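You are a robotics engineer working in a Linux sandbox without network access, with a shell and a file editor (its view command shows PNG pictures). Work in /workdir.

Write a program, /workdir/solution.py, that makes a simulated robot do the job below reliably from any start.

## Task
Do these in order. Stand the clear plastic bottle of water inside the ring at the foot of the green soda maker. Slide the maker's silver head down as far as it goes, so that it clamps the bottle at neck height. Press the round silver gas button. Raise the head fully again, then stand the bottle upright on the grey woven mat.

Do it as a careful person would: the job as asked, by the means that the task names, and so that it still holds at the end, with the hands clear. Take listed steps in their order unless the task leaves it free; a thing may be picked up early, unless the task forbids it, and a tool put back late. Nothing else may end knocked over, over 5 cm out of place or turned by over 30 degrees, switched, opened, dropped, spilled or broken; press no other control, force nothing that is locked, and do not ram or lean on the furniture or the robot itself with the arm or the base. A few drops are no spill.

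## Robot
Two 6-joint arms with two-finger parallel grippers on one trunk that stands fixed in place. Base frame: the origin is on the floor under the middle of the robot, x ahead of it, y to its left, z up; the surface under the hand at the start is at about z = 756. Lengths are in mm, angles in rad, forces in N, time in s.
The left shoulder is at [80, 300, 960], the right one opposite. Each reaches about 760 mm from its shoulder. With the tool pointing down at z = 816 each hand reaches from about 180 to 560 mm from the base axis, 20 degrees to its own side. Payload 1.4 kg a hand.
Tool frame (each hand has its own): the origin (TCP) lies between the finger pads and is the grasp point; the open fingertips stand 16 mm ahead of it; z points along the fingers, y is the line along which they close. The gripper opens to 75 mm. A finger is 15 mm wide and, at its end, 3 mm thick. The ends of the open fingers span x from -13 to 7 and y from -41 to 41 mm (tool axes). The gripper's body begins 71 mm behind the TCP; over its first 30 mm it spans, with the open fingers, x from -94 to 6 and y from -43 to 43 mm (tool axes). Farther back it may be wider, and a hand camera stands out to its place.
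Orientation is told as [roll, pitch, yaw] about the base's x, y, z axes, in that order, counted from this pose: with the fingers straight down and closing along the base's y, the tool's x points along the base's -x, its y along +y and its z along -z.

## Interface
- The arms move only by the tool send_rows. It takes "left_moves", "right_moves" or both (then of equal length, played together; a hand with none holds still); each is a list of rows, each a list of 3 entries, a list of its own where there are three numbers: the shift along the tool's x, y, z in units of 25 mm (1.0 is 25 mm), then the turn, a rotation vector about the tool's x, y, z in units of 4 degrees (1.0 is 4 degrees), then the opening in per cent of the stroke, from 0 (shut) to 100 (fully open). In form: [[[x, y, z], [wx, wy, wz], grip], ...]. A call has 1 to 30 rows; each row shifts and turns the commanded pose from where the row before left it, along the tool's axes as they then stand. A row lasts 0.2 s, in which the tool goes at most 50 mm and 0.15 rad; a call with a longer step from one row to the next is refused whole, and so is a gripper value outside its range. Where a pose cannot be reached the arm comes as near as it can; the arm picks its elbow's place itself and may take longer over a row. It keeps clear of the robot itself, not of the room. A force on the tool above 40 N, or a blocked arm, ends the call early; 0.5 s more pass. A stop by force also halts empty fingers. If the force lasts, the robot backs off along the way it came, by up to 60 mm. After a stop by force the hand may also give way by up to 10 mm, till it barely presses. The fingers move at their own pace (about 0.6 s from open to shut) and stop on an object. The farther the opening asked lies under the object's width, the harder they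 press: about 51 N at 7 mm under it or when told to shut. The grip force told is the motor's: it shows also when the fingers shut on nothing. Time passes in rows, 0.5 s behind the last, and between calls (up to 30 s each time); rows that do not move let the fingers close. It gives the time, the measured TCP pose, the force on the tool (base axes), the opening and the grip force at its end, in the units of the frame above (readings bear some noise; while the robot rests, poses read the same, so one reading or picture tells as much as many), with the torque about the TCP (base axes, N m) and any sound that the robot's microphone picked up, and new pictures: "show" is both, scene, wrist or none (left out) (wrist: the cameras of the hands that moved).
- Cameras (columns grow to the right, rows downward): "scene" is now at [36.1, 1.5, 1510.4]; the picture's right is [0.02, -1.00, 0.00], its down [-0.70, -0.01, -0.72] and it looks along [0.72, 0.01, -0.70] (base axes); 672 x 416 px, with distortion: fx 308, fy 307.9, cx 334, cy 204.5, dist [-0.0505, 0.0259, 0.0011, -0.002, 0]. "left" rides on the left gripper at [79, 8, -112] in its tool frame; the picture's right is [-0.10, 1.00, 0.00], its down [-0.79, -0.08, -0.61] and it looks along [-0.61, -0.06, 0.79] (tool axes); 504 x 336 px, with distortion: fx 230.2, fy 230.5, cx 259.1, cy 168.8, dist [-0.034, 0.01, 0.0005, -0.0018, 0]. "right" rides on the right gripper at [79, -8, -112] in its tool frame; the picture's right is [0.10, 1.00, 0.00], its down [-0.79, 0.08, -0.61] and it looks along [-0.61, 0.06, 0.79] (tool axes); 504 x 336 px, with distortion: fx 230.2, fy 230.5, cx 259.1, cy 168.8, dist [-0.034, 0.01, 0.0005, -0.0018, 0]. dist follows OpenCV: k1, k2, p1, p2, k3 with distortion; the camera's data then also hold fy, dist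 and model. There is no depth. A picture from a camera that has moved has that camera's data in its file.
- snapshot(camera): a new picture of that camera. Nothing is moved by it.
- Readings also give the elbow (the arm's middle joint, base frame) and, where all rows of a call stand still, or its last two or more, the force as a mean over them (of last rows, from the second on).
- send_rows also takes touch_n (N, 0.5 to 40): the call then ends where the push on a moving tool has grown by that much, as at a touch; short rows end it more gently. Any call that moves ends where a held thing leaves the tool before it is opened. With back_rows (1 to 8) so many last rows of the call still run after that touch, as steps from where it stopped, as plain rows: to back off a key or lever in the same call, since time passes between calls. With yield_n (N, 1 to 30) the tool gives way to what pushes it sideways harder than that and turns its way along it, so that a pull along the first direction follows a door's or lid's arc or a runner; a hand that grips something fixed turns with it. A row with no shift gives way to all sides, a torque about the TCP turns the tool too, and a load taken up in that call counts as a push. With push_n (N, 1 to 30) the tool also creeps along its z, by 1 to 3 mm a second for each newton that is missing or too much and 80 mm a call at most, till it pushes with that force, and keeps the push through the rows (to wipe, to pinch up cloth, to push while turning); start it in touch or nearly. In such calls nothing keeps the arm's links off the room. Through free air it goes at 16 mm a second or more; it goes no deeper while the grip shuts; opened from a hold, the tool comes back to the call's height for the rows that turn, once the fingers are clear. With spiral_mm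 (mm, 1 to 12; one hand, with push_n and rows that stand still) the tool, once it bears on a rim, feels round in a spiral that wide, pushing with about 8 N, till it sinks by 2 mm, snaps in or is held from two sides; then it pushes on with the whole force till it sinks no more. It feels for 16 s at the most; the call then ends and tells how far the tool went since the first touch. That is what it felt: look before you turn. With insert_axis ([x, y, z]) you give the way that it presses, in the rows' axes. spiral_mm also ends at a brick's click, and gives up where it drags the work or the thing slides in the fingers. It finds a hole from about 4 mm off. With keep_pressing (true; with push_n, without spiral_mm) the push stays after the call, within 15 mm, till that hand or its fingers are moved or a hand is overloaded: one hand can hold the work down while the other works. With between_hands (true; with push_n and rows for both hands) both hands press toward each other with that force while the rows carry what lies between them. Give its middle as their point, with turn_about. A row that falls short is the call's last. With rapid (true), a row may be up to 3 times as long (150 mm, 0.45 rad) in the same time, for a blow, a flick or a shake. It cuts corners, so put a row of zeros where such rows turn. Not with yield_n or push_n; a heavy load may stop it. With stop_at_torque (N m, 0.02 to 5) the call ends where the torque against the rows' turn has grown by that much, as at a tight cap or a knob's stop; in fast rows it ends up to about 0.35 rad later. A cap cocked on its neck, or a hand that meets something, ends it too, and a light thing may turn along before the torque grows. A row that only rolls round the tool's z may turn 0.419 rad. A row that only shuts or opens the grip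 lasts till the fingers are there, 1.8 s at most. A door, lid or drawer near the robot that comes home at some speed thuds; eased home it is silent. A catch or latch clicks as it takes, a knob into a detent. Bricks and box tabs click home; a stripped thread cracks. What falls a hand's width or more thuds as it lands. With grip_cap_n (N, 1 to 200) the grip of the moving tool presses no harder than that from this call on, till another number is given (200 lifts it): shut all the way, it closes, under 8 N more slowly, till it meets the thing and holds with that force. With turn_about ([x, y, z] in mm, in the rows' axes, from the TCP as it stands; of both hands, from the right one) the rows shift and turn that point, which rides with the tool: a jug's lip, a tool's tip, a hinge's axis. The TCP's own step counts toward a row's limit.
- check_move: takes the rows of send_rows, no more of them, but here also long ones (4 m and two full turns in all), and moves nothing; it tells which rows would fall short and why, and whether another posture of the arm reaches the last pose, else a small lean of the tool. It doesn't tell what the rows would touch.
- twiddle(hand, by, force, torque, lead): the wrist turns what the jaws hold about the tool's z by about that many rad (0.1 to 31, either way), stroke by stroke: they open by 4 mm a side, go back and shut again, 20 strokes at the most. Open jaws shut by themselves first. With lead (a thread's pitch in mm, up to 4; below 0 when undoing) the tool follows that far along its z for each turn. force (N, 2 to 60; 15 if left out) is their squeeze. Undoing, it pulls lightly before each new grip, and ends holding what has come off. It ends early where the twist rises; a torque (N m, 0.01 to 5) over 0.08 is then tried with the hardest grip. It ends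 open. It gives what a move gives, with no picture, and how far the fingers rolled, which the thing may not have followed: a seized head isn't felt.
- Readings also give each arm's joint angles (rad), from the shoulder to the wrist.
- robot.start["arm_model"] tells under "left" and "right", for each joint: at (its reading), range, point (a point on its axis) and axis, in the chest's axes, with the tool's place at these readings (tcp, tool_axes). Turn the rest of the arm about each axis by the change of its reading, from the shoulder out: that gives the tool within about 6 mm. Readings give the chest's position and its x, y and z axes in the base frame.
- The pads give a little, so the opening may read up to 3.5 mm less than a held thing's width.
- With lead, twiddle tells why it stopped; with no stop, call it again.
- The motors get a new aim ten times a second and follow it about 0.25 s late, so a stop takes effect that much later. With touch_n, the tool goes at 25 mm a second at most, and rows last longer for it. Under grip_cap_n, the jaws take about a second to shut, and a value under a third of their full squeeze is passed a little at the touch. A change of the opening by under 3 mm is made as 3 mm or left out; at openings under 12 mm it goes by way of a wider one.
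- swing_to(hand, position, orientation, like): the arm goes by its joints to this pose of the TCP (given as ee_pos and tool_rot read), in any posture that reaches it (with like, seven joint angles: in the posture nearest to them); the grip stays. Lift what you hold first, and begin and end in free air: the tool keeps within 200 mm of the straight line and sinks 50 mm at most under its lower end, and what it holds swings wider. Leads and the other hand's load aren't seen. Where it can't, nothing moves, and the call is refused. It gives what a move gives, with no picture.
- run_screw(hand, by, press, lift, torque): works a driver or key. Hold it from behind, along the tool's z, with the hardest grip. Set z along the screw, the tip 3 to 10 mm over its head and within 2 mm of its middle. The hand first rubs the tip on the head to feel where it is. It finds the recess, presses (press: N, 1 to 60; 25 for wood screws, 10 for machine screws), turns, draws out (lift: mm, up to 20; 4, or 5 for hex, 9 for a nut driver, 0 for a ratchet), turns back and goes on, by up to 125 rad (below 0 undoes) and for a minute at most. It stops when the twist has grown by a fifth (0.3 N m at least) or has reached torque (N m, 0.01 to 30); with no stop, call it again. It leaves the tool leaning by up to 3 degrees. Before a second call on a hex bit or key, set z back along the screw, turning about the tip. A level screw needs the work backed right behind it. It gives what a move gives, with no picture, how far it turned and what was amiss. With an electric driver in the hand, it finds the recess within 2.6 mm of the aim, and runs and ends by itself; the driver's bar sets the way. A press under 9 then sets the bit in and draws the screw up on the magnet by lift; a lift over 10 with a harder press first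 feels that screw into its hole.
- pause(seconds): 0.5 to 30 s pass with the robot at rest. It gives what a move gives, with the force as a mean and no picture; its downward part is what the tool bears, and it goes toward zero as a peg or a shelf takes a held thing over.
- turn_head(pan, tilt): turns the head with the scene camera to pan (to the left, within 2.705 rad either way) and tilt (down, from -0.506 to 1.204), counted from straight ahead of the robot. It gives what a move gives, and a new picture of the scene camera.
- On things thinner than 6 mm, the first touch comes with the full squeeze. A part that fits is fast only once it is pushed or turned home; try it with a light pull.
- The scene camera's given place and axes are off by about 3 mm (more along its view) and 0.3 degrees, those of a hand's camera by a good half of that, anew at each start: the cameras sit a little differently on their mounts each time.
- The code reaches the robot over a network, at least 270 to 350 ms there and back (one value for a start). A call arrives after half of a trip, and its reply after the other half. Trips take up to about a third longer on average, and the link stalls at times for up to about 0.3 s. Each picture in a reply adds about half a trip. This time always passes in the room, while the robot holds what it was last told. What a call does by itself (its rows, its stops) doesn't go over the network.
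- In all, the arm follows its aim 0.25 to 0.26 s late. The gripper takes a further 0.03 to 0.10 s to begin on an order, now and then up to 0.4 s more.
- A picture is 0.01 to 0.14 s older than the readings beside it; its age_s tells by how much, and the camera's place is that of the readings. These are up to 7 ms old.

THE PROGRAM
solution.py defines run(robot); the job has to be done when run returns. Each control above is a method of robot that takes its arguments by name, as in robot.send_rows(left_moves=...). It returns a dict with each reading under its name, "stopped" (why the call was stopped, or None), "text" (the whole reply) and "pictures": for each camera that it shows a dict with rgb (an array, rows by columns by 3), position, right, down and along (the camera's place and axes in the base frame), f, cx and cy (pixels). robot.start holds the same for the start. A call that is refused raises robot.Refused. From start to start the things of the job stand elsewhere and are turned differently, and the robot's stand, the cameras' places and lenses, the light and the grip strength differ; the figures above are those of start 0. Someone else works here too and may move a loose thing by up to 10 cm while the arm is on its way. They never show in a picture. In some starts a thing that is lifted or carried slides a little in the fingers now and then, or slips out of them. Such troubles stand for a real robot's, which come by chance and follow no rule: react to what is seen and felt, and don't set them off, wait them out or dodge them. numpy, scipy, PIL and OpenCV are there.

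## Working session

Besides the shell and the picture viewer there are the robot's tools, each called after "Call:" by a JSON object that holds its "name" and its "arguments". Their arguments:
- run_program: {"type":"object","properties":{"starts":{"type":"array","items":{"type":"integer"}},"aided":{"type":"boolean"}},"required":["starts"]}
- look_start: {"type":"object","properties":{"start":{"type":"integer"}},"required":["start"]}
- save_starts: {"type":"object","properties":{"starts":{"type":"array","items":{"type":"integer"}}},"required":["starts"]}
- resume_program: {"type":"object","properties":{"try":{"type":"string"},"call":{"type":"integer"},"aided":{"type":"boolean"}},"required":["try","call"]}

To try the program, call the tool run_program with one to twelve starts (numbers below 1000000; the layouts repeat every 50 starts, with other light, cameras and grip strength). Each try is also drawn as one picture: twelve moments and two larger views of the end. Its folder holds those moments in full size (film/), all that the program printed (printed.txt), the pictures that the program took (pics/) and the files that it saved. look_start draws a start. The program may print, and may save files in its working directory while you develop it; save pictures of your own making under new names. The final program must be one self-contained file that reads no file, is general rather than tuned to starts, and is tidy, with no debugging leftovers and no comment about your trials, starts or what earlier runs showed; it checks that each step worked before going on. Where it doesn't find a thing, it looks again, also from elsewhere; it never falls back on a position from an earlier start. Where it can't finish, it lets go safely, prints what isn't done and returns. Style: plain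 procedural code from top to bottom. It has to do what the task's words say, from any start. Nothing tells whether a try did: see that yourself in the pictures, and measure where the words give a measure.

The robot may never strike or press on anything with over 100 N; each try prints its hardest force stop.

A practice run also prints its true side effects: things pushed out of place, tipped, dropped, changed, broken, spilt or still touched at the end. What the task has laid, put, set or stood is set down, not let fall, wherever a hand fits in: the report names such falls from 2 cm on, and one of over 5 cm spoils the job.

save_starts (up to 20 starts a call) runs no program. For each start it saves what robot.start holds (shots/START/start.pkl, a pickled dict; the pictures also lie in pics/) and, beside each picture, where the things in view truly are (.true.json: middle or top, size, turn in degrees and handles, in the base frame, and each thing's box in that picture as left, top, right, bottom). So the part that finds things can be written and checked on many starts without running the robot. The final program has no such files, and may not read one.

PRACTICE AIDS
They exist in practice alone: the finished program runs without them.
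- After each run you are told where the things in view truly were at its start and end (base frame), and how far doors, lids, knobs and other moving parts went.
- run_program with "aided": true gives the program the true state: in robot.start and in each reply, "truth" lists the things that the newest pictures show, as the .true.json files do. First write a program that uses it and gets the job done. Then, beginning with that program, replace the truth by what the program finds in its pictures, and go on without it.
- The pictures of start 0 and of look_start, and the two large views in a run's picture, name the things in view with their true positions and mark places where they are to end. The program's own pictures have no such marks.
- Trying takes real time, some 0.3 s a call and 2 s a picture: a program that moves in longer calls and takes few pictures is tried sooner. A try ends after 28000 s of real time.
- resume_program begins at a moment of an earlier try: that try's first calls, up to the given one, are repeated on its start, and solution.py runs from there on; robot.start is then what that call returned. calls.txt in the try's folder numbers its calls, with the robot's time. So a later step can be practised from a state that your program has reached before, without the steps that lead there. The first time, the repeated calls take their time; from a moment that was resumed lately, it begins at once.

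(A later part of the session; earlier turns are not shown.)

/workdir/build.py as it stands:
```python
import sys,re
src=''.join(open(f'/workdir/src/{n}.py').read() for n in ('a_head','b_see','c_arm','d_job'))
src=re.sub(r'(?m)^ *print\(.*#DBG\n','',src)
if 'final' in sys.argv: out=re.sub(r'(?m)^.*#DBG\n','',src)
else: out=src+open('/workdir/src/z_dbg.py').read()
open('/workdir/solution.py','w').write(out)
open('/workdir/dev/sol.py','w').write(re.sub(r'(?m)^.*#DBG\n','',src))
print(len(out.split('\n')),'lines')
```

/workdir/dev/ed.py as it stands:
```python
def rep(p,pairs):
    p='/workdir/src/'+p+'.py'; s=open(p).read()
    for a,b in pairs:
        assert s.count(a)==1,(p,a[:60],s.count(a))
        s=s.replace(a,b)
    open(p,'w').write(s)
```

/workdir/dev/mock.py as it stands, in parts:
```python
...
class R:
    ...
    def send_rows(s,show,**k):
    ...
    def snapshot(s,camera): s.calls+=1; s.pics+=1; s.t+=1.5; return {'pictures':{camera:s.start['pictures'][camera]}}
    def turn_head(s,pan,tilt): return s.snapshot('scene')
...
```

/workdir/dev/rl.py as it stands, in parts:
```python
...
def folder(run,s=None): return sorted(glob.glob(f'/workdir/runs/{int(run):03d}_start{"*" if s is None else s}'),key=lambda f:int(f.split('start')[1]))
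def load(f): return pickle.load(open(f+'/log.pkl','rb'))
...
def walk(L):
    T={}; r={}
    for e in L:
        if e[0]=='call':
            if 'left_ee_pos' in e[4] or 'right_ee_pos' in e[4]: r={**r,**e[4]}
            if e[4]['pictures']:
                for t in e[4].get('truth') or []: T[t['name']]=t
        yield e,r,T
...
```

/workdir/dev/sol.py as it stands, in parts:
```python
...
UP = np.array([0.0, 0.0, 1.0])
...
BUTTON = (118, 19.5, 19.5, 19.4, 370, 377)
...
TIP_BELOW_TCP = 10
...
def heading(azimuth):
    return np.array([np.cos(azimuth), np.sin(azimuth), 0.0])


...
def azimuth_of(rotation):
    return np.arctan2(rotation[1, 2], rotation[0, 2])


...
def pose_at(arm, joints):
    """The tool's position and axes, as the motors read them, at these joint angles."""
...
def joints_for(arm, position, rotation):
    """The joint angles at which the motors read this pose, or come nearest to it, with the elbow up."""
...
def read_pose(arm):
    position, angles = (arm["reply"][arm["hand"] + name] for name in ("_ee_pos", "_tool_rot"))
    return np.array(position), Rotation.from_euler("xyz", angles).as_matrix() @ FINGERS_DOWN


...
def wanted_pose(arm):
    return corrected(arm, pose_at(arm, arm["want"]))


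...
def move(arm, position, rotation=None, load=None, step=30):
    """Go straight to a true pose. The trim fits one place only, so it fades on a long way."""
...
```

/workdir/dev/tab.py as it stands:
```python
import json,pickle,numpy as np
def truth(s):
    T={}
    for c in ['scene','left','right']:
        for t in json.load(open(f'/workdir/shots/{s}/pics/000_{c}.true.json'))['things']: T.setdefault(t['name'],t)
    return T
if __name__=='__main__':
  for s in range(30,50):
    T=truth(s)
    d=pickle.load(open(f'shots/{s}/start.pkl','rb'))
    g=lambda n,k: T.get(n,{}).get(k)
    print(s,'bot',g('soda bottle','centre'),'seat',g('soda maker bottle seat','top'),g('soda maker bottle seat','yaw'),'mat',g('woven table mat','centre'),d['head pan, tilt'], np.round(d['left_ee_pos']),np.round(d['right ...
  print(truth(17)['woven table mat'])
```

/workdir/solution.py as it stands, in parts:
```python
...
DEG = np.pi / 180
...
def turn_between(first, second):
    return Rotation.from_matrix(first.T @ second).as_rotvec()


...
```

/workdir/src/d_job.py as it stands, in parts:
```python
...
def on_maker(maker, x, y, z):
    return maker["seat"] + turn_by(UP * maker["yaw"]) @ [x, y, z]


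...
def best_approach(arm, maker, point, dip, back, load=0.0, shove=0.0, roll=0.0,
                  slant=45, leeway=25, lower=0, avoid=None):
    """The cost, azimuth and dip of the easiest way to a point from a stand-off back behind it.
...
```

```bash
cd /workdir && sed -n 74,84p runs/031_start79/calls.txt | cut -c1-200; cp solution.py /tmp/solution_dbg.py; python - <<'E'
import sys; sys.path.insert(0,'/workdir/dev')
from rl import *
L=load('/workdir/runs/031_start79')
rows=[e[3]['right_moves'] for e in L if e[0]=='call' and e[1]==79][0]
open('/workdir/solution.py','w').write(f'''
def run(robot):
    rows={rows!r}
    robot.turn_head(pan=-0.25,tilt=0.6)
    robot.snapshot(camera="right")
    for row in rows:
        r=robot.send_rows(right_moves=[row],show="both")
        print(r["right_ee_pos"],r["right_ft_force"],[l for l in r["text"].split(chr(10)) if "heard" in l])
        print([(t["name"],t.get("centre") or t.get("top"),t.get("now")) for t in r.get("truth",[]) if "maker" in t["name"]])
''')
for e,r,T in walk(L):
    if e[0]=='note' and e[2]=='sight' and e[1]<80: print(e[1],e[3]['hand'],r[e[3]['hand']+'_ee_pos'],e[3]['shift'],sol.turn_between(np.eye(3),e[3]['turn'])/DEG,r[e[3]['hand']+'_joint angles'])
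E
```

```text
74 156.2 s turn_head
75 158.7 s turn_head
76 161.5 s send_rows
77 163.4 s send_rows
78 164.8 s send_rows
79 167.2 s send_rows
80 168.7 s send_rows
81 170.1 s send_rows
82 171.4 s send_rows
83 173.4 s send_rows
84 175.8 s send_rows
14 right [478.0, -215.1, 1125.9] [ 21.8  -1.1 -37.1] [0.3 9.1 1.1] [-0.084, -0.133, 0.0, 1.962, 0.005, 0.716, -0.206]
16 right [456.6, -212.6, 1156.8] [ 27.4  -3.1 -42.2] [0.2 9.3 1.5] [-0.08, -0.262, 0.0, 2.053, -0.113, 0.721, -0.192]
21 left [475.6, -28.0, 1126.5] [ 5.9  7.8 -9.2] [ 3.6 -0.9 -0.8] [0.63, 0.112, 0.0, 1.744, -0.11, 1.445, -0.019]
26 left [358.0, -141.6, 977.2] [10.3  2.  -9. ] [ 5.5 -1.   0.8] [1.264, 0.637, 0.0, 1.92, -1.127, 2.69, -0.065]
29 left [403.3, -142.4, 978.5] [ 10.    2.1 -10. ] [ 5.1 -0.8  0.9] [1.162, 0.668, 0.0, 1.859, -1.082, 2.564, -0.009]
59 left [530.6, 12.0, 994.2] [19.4  4.5 -8.1] [ 0.9 -0.4 -1.4] [0.262, 0.784, 0.0, 1.775, -1.415, 0.473, 0.436]
```

Call:
{"name": "resume_program", "arguments": {"try": "031_start79", "call": 78, "aided": true}}

```text
start 79: the program ran to its end; ended at 178 s after 9 calls; force stops 0; side effects: none; picture: runs/032_start79/film.png
truly, at the start (base frame, mm): soda bottle middle [431.0, -144.0, 869.0], turned -60.0 degrees; soda maker bottle seat top [562.0, -120.0, 777.0], turned -90.0 degrees; soda maker head middle [575.0, -120.0, 1084.0], slid to 0.8 (shut 0.0, open 58.0); soda maker gas button middle [680.0, -120.0, 1151.0], slid to -0.0 (shut 0.0, open 3.0); woven table mat middle [555.0, 210.0, 758.0], its own corners [[715.0, 452.0, 758.0], [384.0, 438.0, 760.0], [401.0, -23.0, 758.0], [732.0, -9.0, 759.0]], 100% lying open; soda maker middle [615.0, -120.0, 952.0], turned -90.0 degrees
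truly, at the end (base frame, mm): soda bottle middle [563.0, -124.0, 889.0], turned -134.0 degrees; soda maker bottle seat top [562.0, -120.0, 777.0], turned -90.0 degrees; soda maker head middle [575.0, -120.0, 1026.0], slid to 58.0 (shut 0.0, open 58.0); soda maker gas button middle [680.0, -120.0, 1151.0], slid to -0.0 (shut 0.0, open 3.0); woven table mat middle [555.0, 210.0, 758.0], its own corners [[715.0, 452.0, 758.0], [384.0, 438.0, 760.0], [401.0, -23.0, 758.0], [732.0, -9.0, 759.0]], 100% lying open; soda maker middle [615.0, -120.0, 952.0], turned -90.0 degrees; filter jug lid middle [1045.0, -145.0, 1013.0], turned 20.0 degrees
truly, parts that move: soda maker head slides from 0 (shut) to 58 (open) mm: 0.8 at the start, 0.7 to 58 on the way, 58 at the end; soda maker gas button slides from 0 (shut) to 3 (open) mm: -0 at the start, -0 to 0.7 on the way, -0 at the end
[595.7, -182.5, 1227.0] [-7.1, -0.6, -5.4] []
[('soda maker bottle seat', [562.0, -120.0, 777.0], None), ('soda maker head', [575.0, -120.0, 1026.0], 58.0), ('soda maker gas button', [680.0, -120.0, 1151.0], -0.0), ('soda maker', [615.0, -120.0, 952.0], None)]
[604.2, -173.8, 1227.2] [-8.0, -0.6, -6.5] []
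[('soda maker bottle seat', [562.0, -120.0, 777.0], None), ('soda maker head', [575.0, -120.0, 1026.0], 58.0), ('soda maker gas button', [680.0, -120.0, 1151.0], -0.0), ('soda maker', [615.0, -120.0, 952.0], None)]
[614.0, -164.0, 1227.1] [-8.2, -1.6, -4.9] []
[('soda maker bottle seat', [562.0, -120.0, 777.0], None), ('soda maker head', [575.0, -120.0, 1026.0], 58.0), ('soda maker gas button', [680.0, -120.0, 1151.0], -0.0), ('soda maker', [615.0, -120.0, 952.0], None)]
[623.3, -155.5, 1226.9] [-8.4, -1.2, -6.5] []
[('soda maker bottle seat', [562.0, -120.0, 777.0], None), ('soda maker head', [575.0, -120.0, 1026.0], 58.0), ('soda maker gas button', [680.0, -120.0, 1151.0], -0.0), ('soda maker', [615.0, -120.0, 952.0], None)]
[632.3, -145.6, 1228.2] [-11.3, -1.8, -7.7] []
[('soda maker bottle seat', [562.0, -120.0, 777.0], None), ('soda maker head', [575.0, -120.0, 1026.0], 58.0), ('soda maker gas button', [680.0, -120.0, 1151.0], -0.0), ('soda maker', [615.0, -120.0, 952.0], None)]
[641.2, -136.7, 1225.6] [-4.9, -1.1, -3.5] []
[('soda maker bottle seat', [562.0, -120.0, 777.0], None), ('soda maker head', [575.0, -120.0, 1026.0], 58.0), ('soda maker gas button', [680.0, -120.0, 1151.0], -0.0), ('soda maker', [615.0, -120.0, 952.0], None)]
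[647.5, -127.7, 1236.9] [-11.3, -1.6, -7.3] []
[('soda maker bottle seat', [562.0, -120.0, 777.0], None), ('soda maker head', [575.0, -120.0, 1026.0], 58.0), ('soda maker gas button', [680.0, -120.0, 1150.0], 0.7), ('soda maker', [615.0, -120.0, 952.0], None)]
```

```bash
cd /workdir && cp /tmp/solution_dbg.py solution.py && ls runs/032_start79/pics && python - <<'E'
import cv2,glob,numpy as np
fs=sorted(glob.glob('/workdir/runs/032_start79/pics/*_scene.png')); rs=sorted(glob.glob('/workdir/runs/032_start79/pics/*_right.png'))
print(fs,rs)
ims=[cv2.resize(cv2.imread(f)[60:300,220:520],None,fx=2,fy=2,interpolation=cv2.INTER_CUBIC) for f in fs[-4:]]
top=np.vstack([np.hstack(ims[:2]),np.hstack(ims[2:])])
cv2.imwrite('/workdir/v/a.png',top)
ims=[cv2.imread(f) for f in rs[-4:]]
cv2.imwrite('/workdir/v/b.png',np.vstack([np.hstack(ims[:2]),np.hstack(ims[2:])]))
E
```

```text
103_scene.json
103_scene.png
104_right.json
104_right.png
105_right.json
105_right.png
105_scene.json
105_scene.png
106_right.json
106_right.png
106_scene.json
106_scene.png
107_right.json
107_right.png
107_scene.json
107_scene.png
108_right.json
108_right.png
108_scene.json
108_scene.png
109_right.json
109_right.png
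109_scene.json
109_scene.png
110_right.json
110_right.png
110_scene.json
110_scene.png
111_right.json
111_right.png
111_scene.json
111_scene.png
['/workdir/runs/032_start79/pics/103_scene.png', '/workdir/runs/032_start79/pics/105_scene.png', '/workdir/runs/032_start79/pics/106_scene.png', '/workdir/runs/032_start79/pics/107_scene.png', '/workdir/runs/032_start79/pics/108_scene.png', '/workdir/runs/032_start79/pics/109_scene.png', '/workdir/runs/032_start79/pics/110_scene.png', '/workdir/runs/032_start79/pics/111_scene.png'] ['/workdir/runs/032_start79/pics/104_right.png', '/workdir/runs/032_start79/pics/105_right.png', '/workdir/runs/032_start79/pics/106_right.png', '/workdir/runs/032_start79/pics/107_right.png', '/workdir/runs/032_start79/pics/108_right.png', '/workdir/runs/032_start79/pics/109_right.png', '/workdir/runs/032_start79/pics/110_right.png', '/workdir/runs/032_start79/pics/111_right.png']
```

View /workdir/v/a.png

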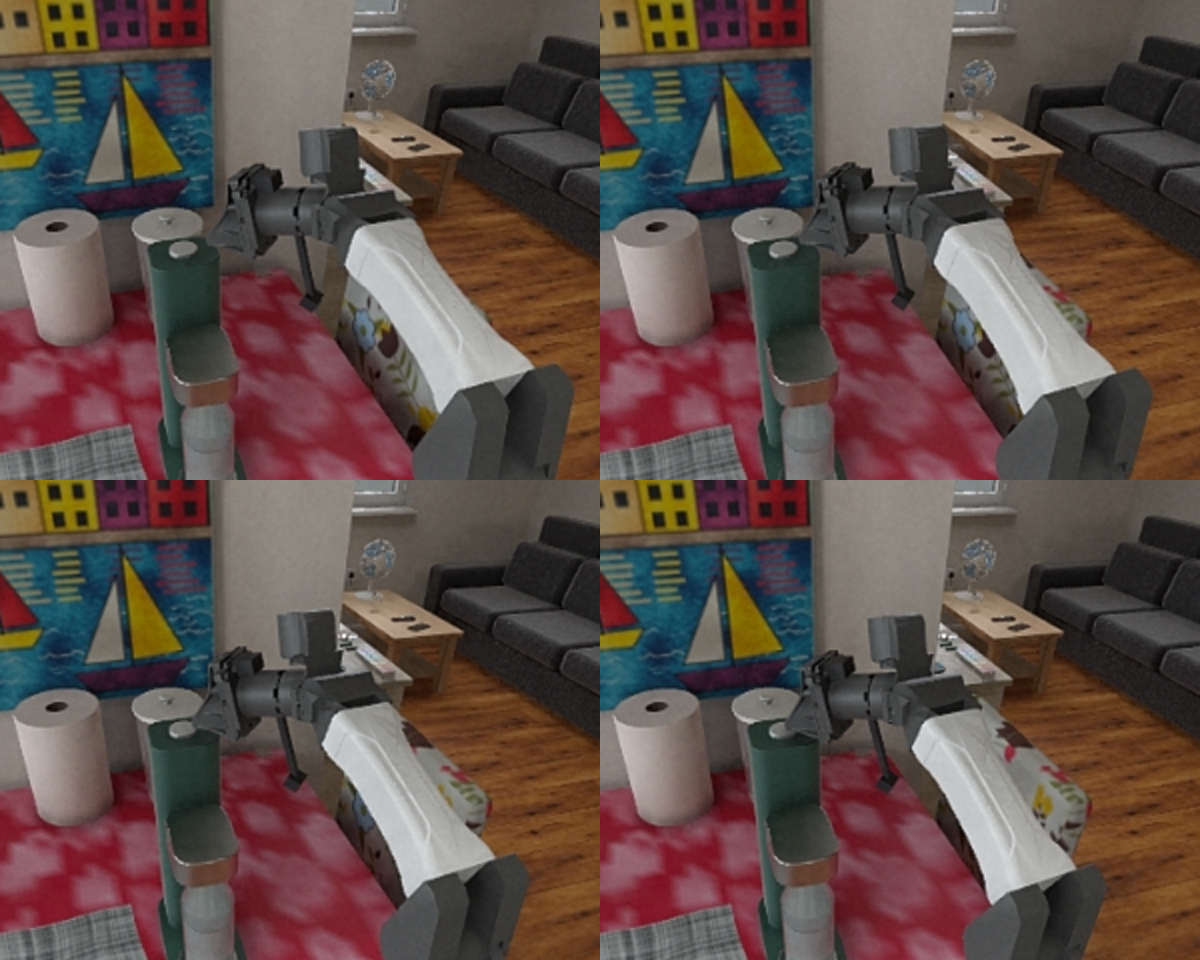

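View /workdir/v/b.png

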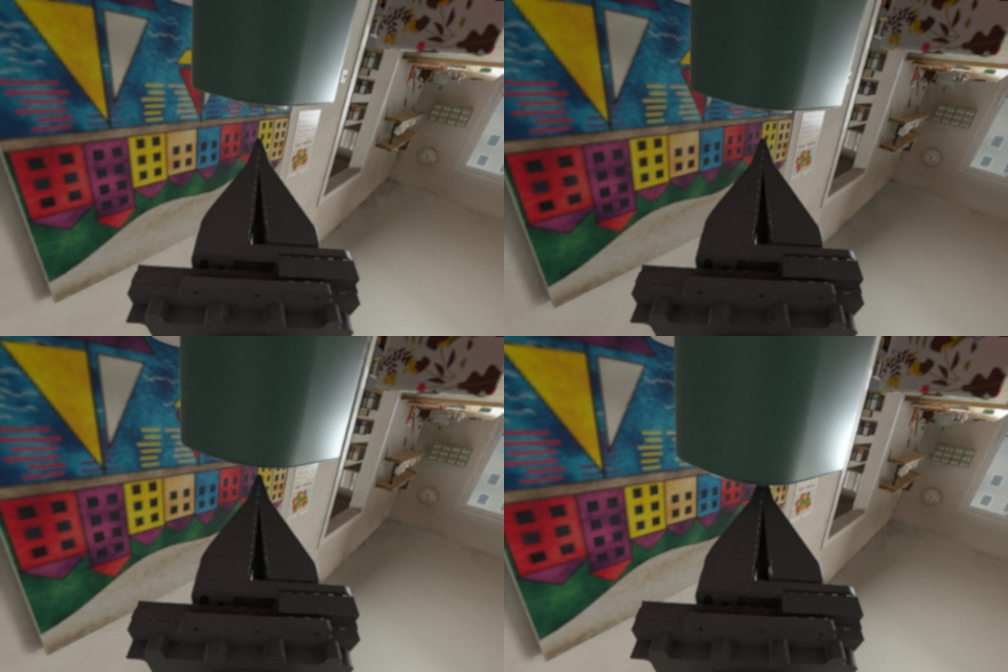

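```bash
cd /workdir && cat > dev/z50.py <<'E'
# how well do successive sightings predict one another: constant correction vs joint offsets
import sys; sys.path.insert(0,'/workdir/dev')
from rl import *
from scipy.spatial.transform import Rotation as Ro
def jac(a,q):
    p,R=sol.pose_at(a,q); J=[]
    for s in np.eye(6)*1e-4:
        p2,R2=sol.pose_at(a,q+s); J.append(np.r_[p2-p,Ro.from_matrix(R2@R.T).as_rotvec()*200]/1e-4)
    return np.array(J).T
def err(a): return np.r_[a['shift'],Ro.from_matrix(a['turn']).as_rotvec()*200]
data=[]
for run in (26,27,28,29,30,31):
    for f in folder(run):
        try: L=load(f)
        except Exception: continue
        S={'left':[],'right':[]}
        for e,r,T in walk(L):
            if e[0]=='note' and e[2]=='sight' and e[4]['ok'] and e[4]['score']>0.3:
                a=dict(e[3],reply=r); q=sol.joints_for(a,*sol.read_pose(a)); S[a['hand']].append((e[1],a,q,err(a),jac(a,q)))
        data.append((f,S))
pickle.dump([(f,{h:[(k,q,e,J,sol.pose_at(a,q)[0]) for k,a,q,e,J in s] for h,s in S.items()}) for f,S in data],open('/tmp/sights.pkl','wb'))
for sig in (0.003,0.01,0.02,0.04,0.1):
  for noise in (3,):
    c,m=[],[]
    for f,S in data:
        for h,s in S.items():
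            for (k1,a1,q1,e1,J1),(k2,a2,q2,e2,J2) in zip(s,s[1:]):
                if np.linalg.norm(sol.pose_at(a1,q1)[0]-sol.pose_at(a2,q2)[0])<100: continue
                d=sig**2*J1.T@np.linalg.solve(sig**2*J1@J1.T+noise**2*np.eye(6),e1)
                c.append(e2-e1); m.append(e2-e1-(J2-J1)@d)
    c,m=np.array(c),np.array(m)
    print(sig,noise,len(c),'const rms',np.sqrt((c**2).mean(0)),'max',abs(c).max(0),'| joint',np.sqrt((m**2).mean(0)),'max',abs(m).max(0))
for f,S in data:
    if f.endswith('start79'):
        k,a,q,e,J=S['right'][1]
        q2=np.array([0.124,0.64,0.66,0.39,0.96,-0.185])
        for sig in (0.01,0.02,0.04,0.1):
            d=sig**2*J.T@np.linalg.solve(sig**2*J@J.T+9*np.eye(6),e)
            print(sig,d/DEG,e,e+(jac(a,q2)-J)@d)
E
python dev/z50.py
```

```text
Traceback (most recent call last):
  File "/workdir/dev/z50.py", line 18, in <module>
    if e[0]=='note' and e[2]=='sight' and e[4]['ok'] and e[4]['score']>0.3:
                                          ~~~~^^^^^^
KeyError: 'ok'
```

```bash
cd /workdir && sed -i "s/e\[4\]\['ok'\] and/e[4].get('ok',True) and/" dev/z50.py && python dev/z50.py
```

```text
0.003 3 237 const rms [6.3 5.9 5.5 6.4 4.  5.5] max [33.  49.3 18.4 21.2 12.7 52.3] | joint [6.9 5.9 5.1 5.5 3.9 5.5] max [33.3 50.  16.7 16.8 12.3 52.2]
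0.01 3 237 const rms [6.3 5.9 5.5 6.4 4.  5.5] max [33.  49.3 18.4 21.2 12.7 52.3] | joint [8.2 6.  5.  4.2 3.8 5.4] max [33.1 50.5 16.  11.2 11.6 52. ]
0.02 3 237 const rms [6.3 5.9 5.5 6.4 4.  5.5] max [33.  49.3 18.4 21.2 12.7 52.3] | joint [8.5 6.4 5.7 3.8 3.8 5.4] max [31.9 49.4 23.2 10.5 10.9 52. ]
0.04 3 237 const rms [6.3 5.9 5.5 6.4 4.  5.5] max [33.  49.3 18.4 21.2 12.7 52.3] | joint [8.5 7.1 6.7 3.8 3.8 5.4] max [32.1 47.7 31.9 14.1 10.4 52.2]
0.1 3 237 const rms [6.3 5.9 5.5 6.4 4.  5.5] max [33.  49.3 18.4 21.2 12.7 52.3] | joint [8.8 7.8 7.6 4.2 4.  5.4] max [38.5 45.1 40.6 16.4 12.6 52.7]
0.01 [-0.1  3.9  1.5  0.9 -0.3  0.3] [ 27.4  -3.1 -42.2   0.7  32.4   5.3] [ 35.8  -0.  -53.   -4.1  32.5   5.3]
0.02 [-0.1  6.   0.2  1.   0.   0.4] [ 27.4  -3.1 -42.2   0.7  32.4   5.3] [ 35.6   1.6 -60.4  -4.9  32.6   5.3]
0.04 [-0.3  7.7 -1.6  2.1  1.   0.1] [ 27.4  -3.1 -42.2   0.7  32.4   5.3] [ 33.9   1.5 -67.1  -5.3  32.5   5.2]
0.1 [-0.6  8.8 -3.6  4.3  1.8 -0.7] [ 27.4  -3.1 -42.2   0.7  32.4   5.3] [ 31.5   0.8 -71.5  -5.4  32.    5.2]
```

```bash
cd /workdir && cp -r src src_v8 && cd dev && cat > /tmp/e1.py <<'E'
from ed import rep
rep('d_job',[
("    button = on_maker(maker, BUTTON[0] - 15, 0, BUTTON[5] + TIP_BELOW_TCP + 15)\n    return best_approach(arm, maker, button, 12 * DEG, 90, leeway=45, lower=10)",
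 "    above = on_maker(maker, BUTTON[0] - 15, 0, BUTTON[5] + TIP_BELOW_TCP + BUTTON_BERTH)\n    return best_approach(arm, maker, above, 12 * DEG, 90, leeway=45, lower=10)"),
("    stand_off = button + UP * 20 - 90 * heading(azimuth)\n","    above = button + UP * BUTTON_BERTH\n    stand_off = above - 90 * heading(azimuth)\n"),
("    move(arm, button + UP * 20, rotation, step=15)\n","    move(arm, above, rotation, step=15)\n"),
("    move(arm, button + UP * 25, rotation, load=0.0, step=12)\n","    move(arm, above, rotation, load=0.0, step=12)\n"),
])
rep('a_head',[("FOOT_BERTH = 104\n","FOOT_BERTH = 104\nBUTTON_BERTH = 38\n")])
E
PYTHONPATH=. python /tmp/e1.py && cd .. && python build.py && cat dev/mock.py | head -80; cat dev/z41.py
```

```text
1302 lines
import sol,pickle,sys,io,contextlib,numpy as np,cv2
from sol import *
from tab import truth
np.set_printoptions(precision=0,suppress=True,linewidth=220)
import os
SH=eval(os.environ.get('SH','dict(left=[0]*6,right=[0]*6)'))
def handpts(width):
    P=[]
    for y in (-width/2-3,width/2+3):
        for z in np.linspace(16,-71,10):
            top=-13-(16-z)*.93
            P+=[[x,y,z] for x in np.linspace(top,7,4)]
    P+=[[x,y,z] for x in (-94,-45,6) for y in (-43,0,43) for z in (-71,-101,-150)]
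    P+=[[x,y,z] for x in (55,100) for y in (-30,0,30) for z in (-90,-135)]
    return np.array(P,float)
def dist_block(b,p):
    m,l,w,r,lo,hi=b; c=np.abs(p[:,:2]-[m,0])-[l-r,w-r]; d=np.linalg.norm(np.maximum(c,0),axis=1)+np.minimum(c.max(1),0)-r
    dz=np.maximum(lo-p[:,2],p[:,2]-hi); return np.hypot(np.maximum(d,0),np.maximum(dz,0))+np.minimum(np.maximum(d,dz),0)
class R:
    class Refused(Exception): pass
    def __init__(s,n,move=(0,0)):
        T=truth(n); s.start=pickle.load(open(f'../shots/{n}/start.pkl','rb')); se=T['soda maker bottle seat']
        s.m=dict(seat=np.r_[se['top'][:2],SEAT],yaw=(se['yaw']+90)*DEG,drop=0); s.foot=np.r_[np.array(T['soda bottle']['centre'][:2])+move,TABLE]
        C=np.ascontiguousarray(np.array(T['woven table mat']['corners'],np.float32)[:,:2]); G=level_grid(TABLE+3,4); s.C=C
        mask=cv2.fillConvexPoly(np.zeros(G.shape[:2],np.uint8),np.round((C-[100,-700])/4).astype(np.int32),1); dep=4*cv2.distanceTransform(np.pad(mask,1),cv2.DIST_L2,5)[1:-1,1:-1]
        s.mat=G[dep>55],dep[dep>55]; s.arms={}; s.t=0; s.calls=0; s.pics=0; s.step=''; s.S={}; s.extra=0
    def low(s,k,v): s.S[s.step,k]=min(s.S.get((s.step,k),1e9),v)
    def reply(s,h,text='',q=None):
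        a=s.arms[h]; q=a['want'] if q is None else q
        p,Rm=pose_at(a,np.clip(q,LOWEST,HIGHEST)); p=p+UP*s.extra; s.extra=0
        import warnings; warnings.simplefilter('ignore')
        return {h+'_ee_pos':p,h+'_tool_rot':Rotation.from_matrix(Rm@FINGERS_DOWN).as_euler('xyz'),h+'_width':75 if a['grip'] else 43 if a['hold'] else 0,'stopped':None,'text':text}
    def check(s,a,q):
        p,Rm=pose_at(a,q); p,Rm=p+a['shift'],a['turn']@Rm; P=handpts(75 if a['grip'] else 43 if a['hold'] else 0)@Rm.T+p; L=(P-s.m['seat'])@turn_by(UP*s.m['yaw']); d=s.m['drop']
        s.low('col',dist_block(COLUMN,L).min()); s.low('head',dist_block(HEAD[:4]+(HEAD[4]-d,HEAD[5]-d),L).min())
        if a['hold'] is None:
            z=P[:,2]-s.foot[2]; r=np.interp(z,[0,150,199,225],[40,40,22,22]); dd=np.linalg.norm(P[:,:2]-s.foot[:2],axis=1)-r
            s.low('bot',np.hypot(np.maximum(dd,0),np.maximum(z-225,0)).min())
        s.low('q',np.minimum(q-LOWEST,HIGHEST-q).min()*100)
    def send_rows(s,show,**k):
        (name,rows),*more=k.items(); h=name[:-6]; a=s.arms[h]; s.calls+=1; s.t+=.2*len(rows)+.9; text=''
        fr=sys._getframe(1); caller=fr.f_back.f_code.co_name; path=fr.f_locals['path']
        if caller=='push':
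            text='heard: click'
            if s.step=='lower_head': s.m['drop']=58; s.extra=-58
            if s.step=='raise_head': s.m['drop']=0; s.extra=58
        elif caller in('park','travel'):
            for u,v in zip(path,path[1:]):
                for q in np.linspace(u,v,12): s.check(a,q)
            a['want']=path[-1]
        elif caller=='follow':
            l=fr.f_back.f_locals
            if not(fr.f_back.f_back.f_back.f_code.co_name=='push'):
              for (p,Rm),ld in zip(l['poses'],l['loads']):
                s.check(a,joints_to_reach(a,p,Rm)); 
            for q in path: s.low('told',np.minimum(q-LOWEST,HIGHEST-q).min()*100)
            s.low('-miss',-np.linalg.norm(wanted_pose(a)[0]-l['poses'][-1][0])); s.low('-dip',-l['dip']/DEG)
            if a['load']>5: s.low('-true',-np.linalg.norm(pose_at(a,a['sent'])[0]-pose_at(a,a['want'])[0]-a['shift']))
            s.low('-lag',-np.linalg.norm(pose_at(a,a['sent'])[0]-pose_at(a,a['want'])[0]))
        r=s.reply(h,text)
        if more: r.update(s.reply(more[0][0][:-6],text))
        if caller=='push':
            for aa,pp in fr.f_locals['parts']:
                for q in aa['want']+np.outer([33*fr.f_back.f_locals['direction'] if aa is a else -19],per_newton(aa,aa['want'])): s.low('ptold',np.minimum(q-LOWEST,HIGHEST-q).min()*100)
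        if a['hold']: s.foot=held_bottle(dict(a,reply=r))[0]
        return r
    def swing_to(s,hand,position,orientation):
        s.calls+=1; s.t+=1.5; return s.reply(hand,q=sys._getframe(1).f_locals['joints'])
    def snapshot(s,camera): s.calls+=1; s.pics+=1; s.t+=1.5; return {'pictures':{camera:s.start['pictures'][camera]}}
    def turn_head(s,pan,tilt): return s.snapshot('scene')
def go(n,move=(0,0)):
    r=R(n,move); keep=dict(vars(sol)); plans=[]
    def na(robot,h,side): a=keep['new_arm'](robot,h,side); r.arms[h]=a; return a
    def fb(p,f,foot,reach,lean=0,axis=UP,up=0): return np.r_[r.foot[:2],foot[2]],axis,.5
    def wrap(name):
        def f(*a): r.step=name; return keep[name](*a)
        setattr(sol,name,f)
    for name in('survey','bottle_into_ring','lower_head','press_button','raise_head','bottle_onto_mat'): wrap(name)
    def ba(arms,maker,plan):
        o=keep['best_arm'](arms,maker,plan); c=plan(o[0]); plans.append(o[0]['hand'][0].upper()+'%.1f'%c[0]+''.join('/%.0f'%(v/DEG) for v in c[1:3])); return o
# presses: pushes needed, sideways slip of the hand, maker's change over each step
import sys; sys.path.insert(0,'/workdir/dev')
from rl import *
np.set_printoptions(precision=0,suppress=True,linewidth=220)
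for run in sys.argv[1:]:
  for f in folder(run):
    try: L=load(f)
    except Exception: continue
    step=''; o=[]; m0=None
    for e,r,T in walk(L):
        if e[0]!='note': continue
        _,k,tag,a,more=e
        if tag=='step': step=more['name']
        if tag=='maker' and step.startswith('press'): m0=more['maker']
        if tag=='maker' and step.startswith('raise') and m0 is not None: o.append('moved %s %.1f'%((more['maker']['seat']-m0['seat'])[:2],(more['maker']['yaw']-m0['yaw'])/DEG)); m0=None
        if step.startswith('press') and tag in('pressed','push'):
            a=dict(a,reply=r); p,R=sol.true_pose(a); tip=sol.in_makers_frame(m0,p+16*R[:,2])-[118,0,377]
            o.append('%s%s%s%s'%(more.get('force',a['hand'][0]+str(a['shift'].round())),tip.round(),'C' if more['clicked'] else '','B' if more['stop'] else ''))
    print(f[14:],*o)
```

```bash
cd /workdir/dev && (time python mock.py 29 17 0 1 40 43 48 | cut -c1-330); SH='dict(left=[0]*6,right=[35,-3,-46,-1,8.5,2])' python mock.py 29 | cut -c1-330;  SH='dict(left=[35,-3,-46,-1,8.5,2],right=[35,-3,-46,-1,8.5,2])' python mock.py 29 17 0 1 | cut -c1-330
```

```text
29 [ 562. -120.] 130c 41p 265s R1.4 T50 R0.0/60/12 R1.0/30/10 R3.6/55/-3 H1/-55/35 L2.9 T-85 in160 
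17 [412. 313.] 129c 41p 264s L6.0 T0 L0.0/-15/12 L0.0/0/12 L2.0/-10/5 H1/80/35 L8.1 T-10 in113 bottl:q=0 bottl:-dip=-17 bottl:head=5 bottl:q=0 bottl:-dip=-10 
0 [512. -70.] 130c 41p 266s R1.6 T40 R0.0/60/12 R0.0/45/12 R2.9/55/-1 H1/-55/35 L1.8 T-80 in153 
1 [ 512. -120.] 130c 41p 265s R1.0 T45 R0.0/60/12 R0.0/45/12 R2.1/55/-1 H1/-55/35 L2.8 T-90 in162 
40 [562. -20.] 130c 41p 265s R1.8 T45 R0.0/60/12 R2.4/35/2 R4.9/60/-5 H1/-55/35 L1.3 T-75 in160 press:-lag=-74 
43 [512. -70.] 130c 41p 267s R2.9 T30 R0.0/60/12 R0.0/45/12 R2.9/55/-1 H1/-55/35 L1.8 T-80 in153 surve:bot=0 
48 [512. -70.] 130c 41p 267s R2.5 T25 R0.0/60/12 R0.0/45/12 R2.9/55/-1 H1/-55/35 L1.8 T-80 in153 surve:bot=0 
29 [ 562. -120.] 135c 42p 282s L7.5 T-10 R0.0/60/12 R0.0/45/12 R3.1/60/-1 H1/-55/35 L2.9 T-85 in160 
29 [ 562. -120.] 136c 43p 279s R15.8 T65 R0.0/60/12 R0.0/45/12 R3.1/60/-1 H1/-55/35 L30.6 T-90 in160 bottl:q=-27 bottl:-dip=-4 bottl:-true=-88 bottl:q=-2 bottl:-true=-99 
17 [412. 313.] 78c 33p 139s L23.4 T10 L0.0/-15/12 L0.0/-15/12 L0.0/-15/12 L0.0/-15/12 L0.0/-15/12 in-99 bottl:q=-149 bottl:-dip=-29 bottl:-true=-89 lower:q=3 Trouble, trying to slide the head down: the arm can't fold that far
Trouble, drawing the left hand back: the arm can't fold that far
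Trouble, drawing the left hand back: the arm can't fold that far
Tr
0 [512. -70.] 134c 43p 272s R14.5 T45 R0.0/60/12 R0.0/45/12 R2.2/60/1 H1/-55/35 L25.1 T-85 in111 bottl:q=2 bottl:-true=-87 lower:q=3 bottl:q=-15 bottl:-dip=-2 bottl:-true=-94 
1 [ 512. -120.] 142c 45p 287s R16.0 T50 R0.0/60/12 R0.0/60/12 R0.0/45/12 R1.7/55/3 H1/-55/35 L26.2 T-90 in120 bottl:q=-139 bottl:-dip=-17 bottl:-true=-82 lower:q=-2 lower:-dip=-2 bottl:q=-10 bottl:-dip=-2 bottl:-true=-97 Trouble, trying to slide the head down: the arm can't fold that far

real	0m32.916s
user	0m33.051s
sys	0m0.059s
```

```bash
cd /workdir && python - <<'E'
import sys; sys.path.insert(0,'/workdir/dev')
from rl import *
import collections
C=collections.Counter()
for run in range(26,32):
  for f in folder(run):
    try: L=load(f)
    except Exception: continue
    step=''; last=None
    for e,r,T in walk(L):
        if e[0]!='note': continue
        _,k,tag,a,more=e
        if tag=='step': step=more['name']
        if tag=='maker': m=more['maker']
        if step.startswith('press') and tag=='pressed':
            R=sol.wanted_pose(a)[1]
            C[(a['hand'][0],tuple((m['seat'][:2]/25).round()*25),round(sol.azimuth_of(R)/DEG/5)*5,round(-np.arcsin(R[2,2])/DEG),more['clicked'])]+=1
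for k,v in sorted(C.items()): print(k,v)
E
cd dev && python mock.py $(seq 0 49) | cut -c1-200
```

```text
('l', (np.float64(400.0), np.float64(300.0)), 0, 12, True) 2
('l', (np.float64(425.0), np.float64(300.0)), 0, 12, True) 1
('l', (np.float64(425.0), np.float64(325.0)), 0, 12, True) 3
('r', (np.float64(500.0), np.float64(-125.0)), 45, 12, True) 3
('r', (np.float64(500.0), np.float64(-75.0)), 45, 12, True) 2
('r', (np.float64(500.0), np.float64(-25.0)), 30, 12, True) 1
('r', (np.float64(500.0), np.float64(-25.0)), 45, 10, True) 2
('r', (np.float64(500.0), np.float64(-25.0)), 45, 12, True) 3
('r', (np.float64(525.0), np.float64(-125.0)), 45, 10, True) 1
('r', (np.float64(525.0), np.float64(-125.0)), 45, 12, True) 5
('r', (np.float64(525.0), np.float64(-75.0)), 45, 9, True) 1
('r', (np.float64(525.0), np.float64(-75.0)), 45, 10, True) 1
('r', (np.float64(525.0), np.float64(-75.0)), 45, 12, True) 12
('r', (np.float64(525.0), np.float64(-25.0)), 40, 8, True) 1
('r', (np.float64(525.0), np.float64(-25.0)), 45, 9, True) 1
('r', (np.float64(550.0), np.float64(-125.0)), 30, 12, True) 1
('r', (np.float64(550.0), np.float64(-125.0)), 45, 12, True) 1
('r', (np.float64(550.0), np.float64(-75.0)), 30, 10, True) 1
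('r', (np.float64(550.0), np.float64(-75.0)), 35, 8, True) 1
('r', (np.float64(550.0), np.float64(-75.0)), 35, 9, True) 1
('r', (np.float64(550.0), np.float64(-75.0)), 40, 4, True) 1
('r', (np.float64(550.0), np.float64(-75.0)), 40, 6, True) 1
('r', (np.float64(550.0), np.float64(-75.0)), 45, 2, True) 1
('r', (np.float64(575.0), np.float64(-125.0)), 45, 12, False) 1
('r', (np.float64(575.0), np.float64(-125.0)), 45, 12, True) 2
('r', (np.float64(575.0), np.float64(-75.0)), 25, 10, True) 1
('r', (np.float64(575.0), np.float64(-75.0)), 25, 12, True) 1
('r', (np.float64(575.0), np.float64(-75.0)), 30, 10, True) 1
('r', (np.float64(575.0), np.float64(-75.0)), 35, 8, True) 1
('r', (np.float64(575.0), np.float64(-75.0)), 35, 12, True) 3
('r', (np.float64(575.0), np.float64(-75.0)), 40, 4, True) 1
('r', (np.float64(575.0), np.float64(-75.0)), 40, 10, True) 1
('r', (np.float64(575.0), np.float64(-75.0)), 45, 4, True) 1
('r', (np.float64(575.0), np.float64(-25.0)), 35, 6, True) 1
0 [512. -70.] 130c 41p 266s R1.6 T40 R0.0/60/12 R0.0/45/12 R2.9/55/-1 H1/-55/35 L1.8 T-80 in153 
1 [ 512. -120.] 130c 41p 265s R1.0 T45 R0.0/60/12 R0.0/45/12 R2.1/55/-1 H1/-55/35 L2.8 T-90 in162 
2 [512. -70.] 130c 41p 265s R2.4 T45 R0.0/60/12 R0.0/45/12 R2.9/55/-1 H1/-55/35 L1.8 T-80 in153 bottl:q=0 bottl:-dip=-3 
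3 [562. -20.] 130c 41p 265s R1.4 T45 R0.0/60/12 R2.4/35/2 R4.9/60/-5 H1/-55/35 L1.3 T-75 in160 press:-lag=-74 
4 [ 512. -120.] 130c 41p 264s R1.2 T40 R0.0/60/12 R0.0/45/12 R2.1/55/-1 H1/-55/35 L2.8 T-90 in162 
5 [512. -70.] 130c 41p 265s R2.5 T50 R0.0/60/12 R0.0/45/12 R2.9/55/-1 H1/-55/35 L1.8 T-80 in153 bottl:q=1 
6 [512. -70.] 130c 41p 266s R2.1 T35 R0.0/60/12 R0.0/45/12 R2.9/55/-1 H1/-55/35 L1.8 T-80 in153 surve:bot=1 
7 [512. -70.] 130c 41p 266s R1.7 T35 R0.0/60/12 R0.0/45/12 R2.9/55/-1 H1/-55/35 L1.8 T-80 in153 
8 [512. -20.] 130c 41p 266s R3.0 T40 R0.0/60/12 R0.2/40/12 R3.7/65/-3 H1/-55/35 L1.6 T-70 in162 raise:col=17 
9 [562. -70.] 130c 41p 266s R1.8 T35 R0.0/60/12 R1.6/35/6 R4.1/60/-5 H1/-55/35 L2.3 T-80 in155 
10 [512. -20.] 130c 41p 265s R1.6 T45 R0.0/60/12 R0.2/40/12 R3.7/65/-3 H1/-55/35 L1.5 T-70 in162 raise:col=17 
11 [ 562. -120.] 130c 41p 266s R1.0 T40 R0.0/60/12 R1.0/30/10 R3.6/55/-3 H1/-55/35 L2.9 T-85 in160 
12 [562. -70.] 130c 41p 263s R1.2 T45 R0.0/60/12 R1.6/25/8 R4.1/60/-5 H1/-55/35 L2.3 T-80 in155 press:-lag=-72 
13 [512. -70.] 130c 41p 266s R2.5 T40 R0.0/60/12 R0.0/45/12 R2.9/55/-1 H1/-55/35 L1.8 T-80 in153 surve:bot=0 
14 [512. -20.] 130c 41p 264s R2.6 T45 R0.0/60/12 R0.2/40/12 R3.7/65/-3 H1/-55/35 L1.6 T-70 in162 bottl:q=0 bottl:-dip=-3 raise:col=17 
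15 [562. -70.] 130c 41p 263s R1.4 T45 R0.0/60/12 R1.6/25/8 R4.1/60/-5 H1/-55/35 L2.3 T-80 in155 press:-lag=-72 
16 [562. -70.] 130c 41p 265s R1.4 T45 R0.0/60/12 R1.6/35/6 R4.1/60/-5 H1/-55/35 L2.3 T-80 in155 
17 [412. 313.] 129c 41p 264s L6.0 T0 L0.0/-15/12 L0.0/0/12 L2.0/-10/5 H1/80/35 L8.1 T-10 in113 bottl:q=0 bottl:-dip=-17 bottl:head=5 bottl:q=0 bottl:-dip=-10 
18 [562. -70.] 130c 41p 265s R1.5 T40 R0.0/60/12 R1.6/25/8 R4.0/60/-5 H1/-55/35 L2.3 T-80 in155 press:-lag=-72 
19 [ 512. -120.] 130c 41p 266s R1.6 T30 R0.0/60/12 R0.0/45/12 R2.1/55/-1 H1/-55/35 L2.8 T-90 in162 
20 [512. -70.] 130c 41p 265s R1.5 T40 R0.0/60/12 R0.0/45/12 R2.9/55/-1 H1/-55/35 L1.8 T-80 in153 
21 [512. -70.] 130c 41p 266s R2.7 T35 R0.0/60/12 R0.0/45/12 R2.9/55/-1 H1/-55/35 L1.8 T-80 in153 surve:bot=0 bottl:q=3 
22 [512. -70.] 130c 41p 266s R1.9 T30 R0.0/60/12 R0.0/45/12 R2.9/55/-1 H1/-55/35 L1.8 T-80 in153 
23 [562. -70.] 130c 41p 265s R1.4 T40 R0.0/60/12 R1.6/35/6 R4.1/60/-5 H1/-55/35 L2.3 T-80 in155 
24 [512. -70.] 130c 41p 265s R2.3 T45 R0.0/60/12 R0.0/45/12 R2.9/55/-1 H1/-55/35 L1.8 T-80 in153 bottl:q=4 
25 [512. -70.] 130c 41p 265s R1.5 T40 R0.0/60/12 R0.0/45/12 R2.9/55/-1 H1/-55/35 L1.8 T-80 in153 
26 [512. -70.] 130c 41p 264s R2.1 T55 R0.0/60/12 R0.0/45/12 R2.9/55/-1 H1/-55/35 L1.8 T-80 in153 
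27 [562. -70.] 130c 41p 265s R1.0 T45 R0.0/60/12 R1.6/35/6 R4.1/60/-5 H1/-55/35 L2.3 T-80 in155 
28 [512. -20.] 130c 41p 265s R1.8 T40 R0.0/60/12 R0.2/40/12 R3.7/65/-3 H1/-55/35 L1.6 T-70 in162 raise:col=17 
29 [ 562. -120.] 130c 41p 265s R1.4 T50 R0.0/60/12 R1.0/30/10 R3.6/55/-3 H1/-55/35 L2.9 T-85 in160 
30 [562. -70.] 130c 41p 265s R1.0 T45 R0.0/60/12 R1.6/35/6 R4.0/60/-5 H1/-55/35 L2.3 T-80 in155 
31 [ 512. -120.] 130c 41p 265s R1.2 T40 R0.0/60/12 R0.0/45/12 R2.1/55/-1 H1/-55/35 L2.8 T-90 in162 surve:bot=8 
32 [512. -70.] 130c 41p 265s R3.1 T55 R0.0/60/12 R0.0/45/12 R2.9/55/-1 H1/-55/35 L1.8 T-80 in153 bottl:q=2 
33 [512. -20.] 130c 41p 264s R2.2 T50 R0.0/60/12 R0.2/40/12 R3.7/65/-3 H1/-55/35 L1.6 T-70 in162 raise:col=17 
34 [562. -70.] 130c 41p 265s R1.8 T35 R0.0/60/12 R1.6/25/8 R4.1/60/-5 H1/-55/35 L2.3 T-80 in155 press:-lag=-72 
35 [512. -70.] 130c 41p 266s R2.5 T35 R0.0/60/12 R0.0/45/12 R2.9/55/-1 H1/-55/35 L1.8 T-80 in153 surve:bot=0 
36 [ 512. -120.] 130c 41p 267s R2.0 T20 R0.0/60/12 R0.0/45/12 R2.1/55/-1 H1/-55/35 L2.8 T-90 in162 
37 [512. -20.] 130c 41p 265s R1.2 T45 R0.0/60/12 R0.2/40/12 R3.7/65/-3 H1/-55/35 L1.6 T-70 in162 raise:col=17 
38 [562. -70.] 130c 41p 267s R2.0 T30 R0.0/60/12 R1.6/35/6 R4.1/60/-5 H1/-55/35 L2.3 T-80 in155 
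39 [ 562. -120.] 130c 41p 265s R1.2 T45 R0.0/60/12 R1.0/30/10 R3.6/55/-3 H1/-55/35 L2.9 T-85 in160 
40 [562. -20.] 130c 41p 265s R1.8 T45 R0.0/60/12 R2.4/35/2 R4.9/60/-5 H1/-55/35 L1.3 T-75 in160 press:-lag=-74 
41 [ 512. -120.] 130c 41p 265s R1.4 T35 R0.0/60/12 R0.0/45/12 R2.1/55/-1 H1/-55/35 L2.8 T-90 in162 
42 [512. -20.] 130c 41p 266s R3.6 T40 R0.0/60/12 R0.2/40/12 R3.7/65/-3 H1/-55/35 L1.6 T-70 in162 bottl:q=-1 bottl:-dip=-2 raise:col=17 
43 [512. -70.] 130c 41p 267s R2.9 T30 R0.0/60/12 R0.0/45/12 R2.9/55/-1 H1/-55/35 L1.8 T-80 in153 surve:bot=0 
44 [512. -70.] 130c 41p 265s R1.7 T35 R0.0/60/12 R0.0/45/12 R2.9/55/-1 H1/-55/35 L1.8 T-80 in153 
45 [ 512. -120.] 130c 41p 267s R4.2 T35 R0.0/60/12 R0.0/45/12 R2.1/55/-1 H1/-55/35 L2.8 T-90 in162 surve:bot=2 bottl:q=-3 bottl:-dip=-3 
46 [512. -70.] 130c 41p 265s R1.5 T40 R0.0/60/12 R0.0/45/12 R2.9/55/-1 H1/-55/35 L1.8 T-80 in153 
47 [562. -70.] 130c 41p 263s R1.4 T45 R0.0/60/12 R1.6/25/8 R4.0/60/-5 H1/-55/35 L2.3 T-80 in155 press:-lag=-72 
48 [512. -70.] 130c 41p 267s R2.5 T25 R0.0/60/12 R0.0/45/12 R2.9/55/-1 H1/-55/35 L1.8 T-80 in153 surve:bot=0 
49 [ 512. -120.] 130c 41p 265s R1.2 T40 R0.0/60/12 R0.0/45/12 R2.1/55/-1 H1/-55/35 L2.8 T-90 in162 
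```

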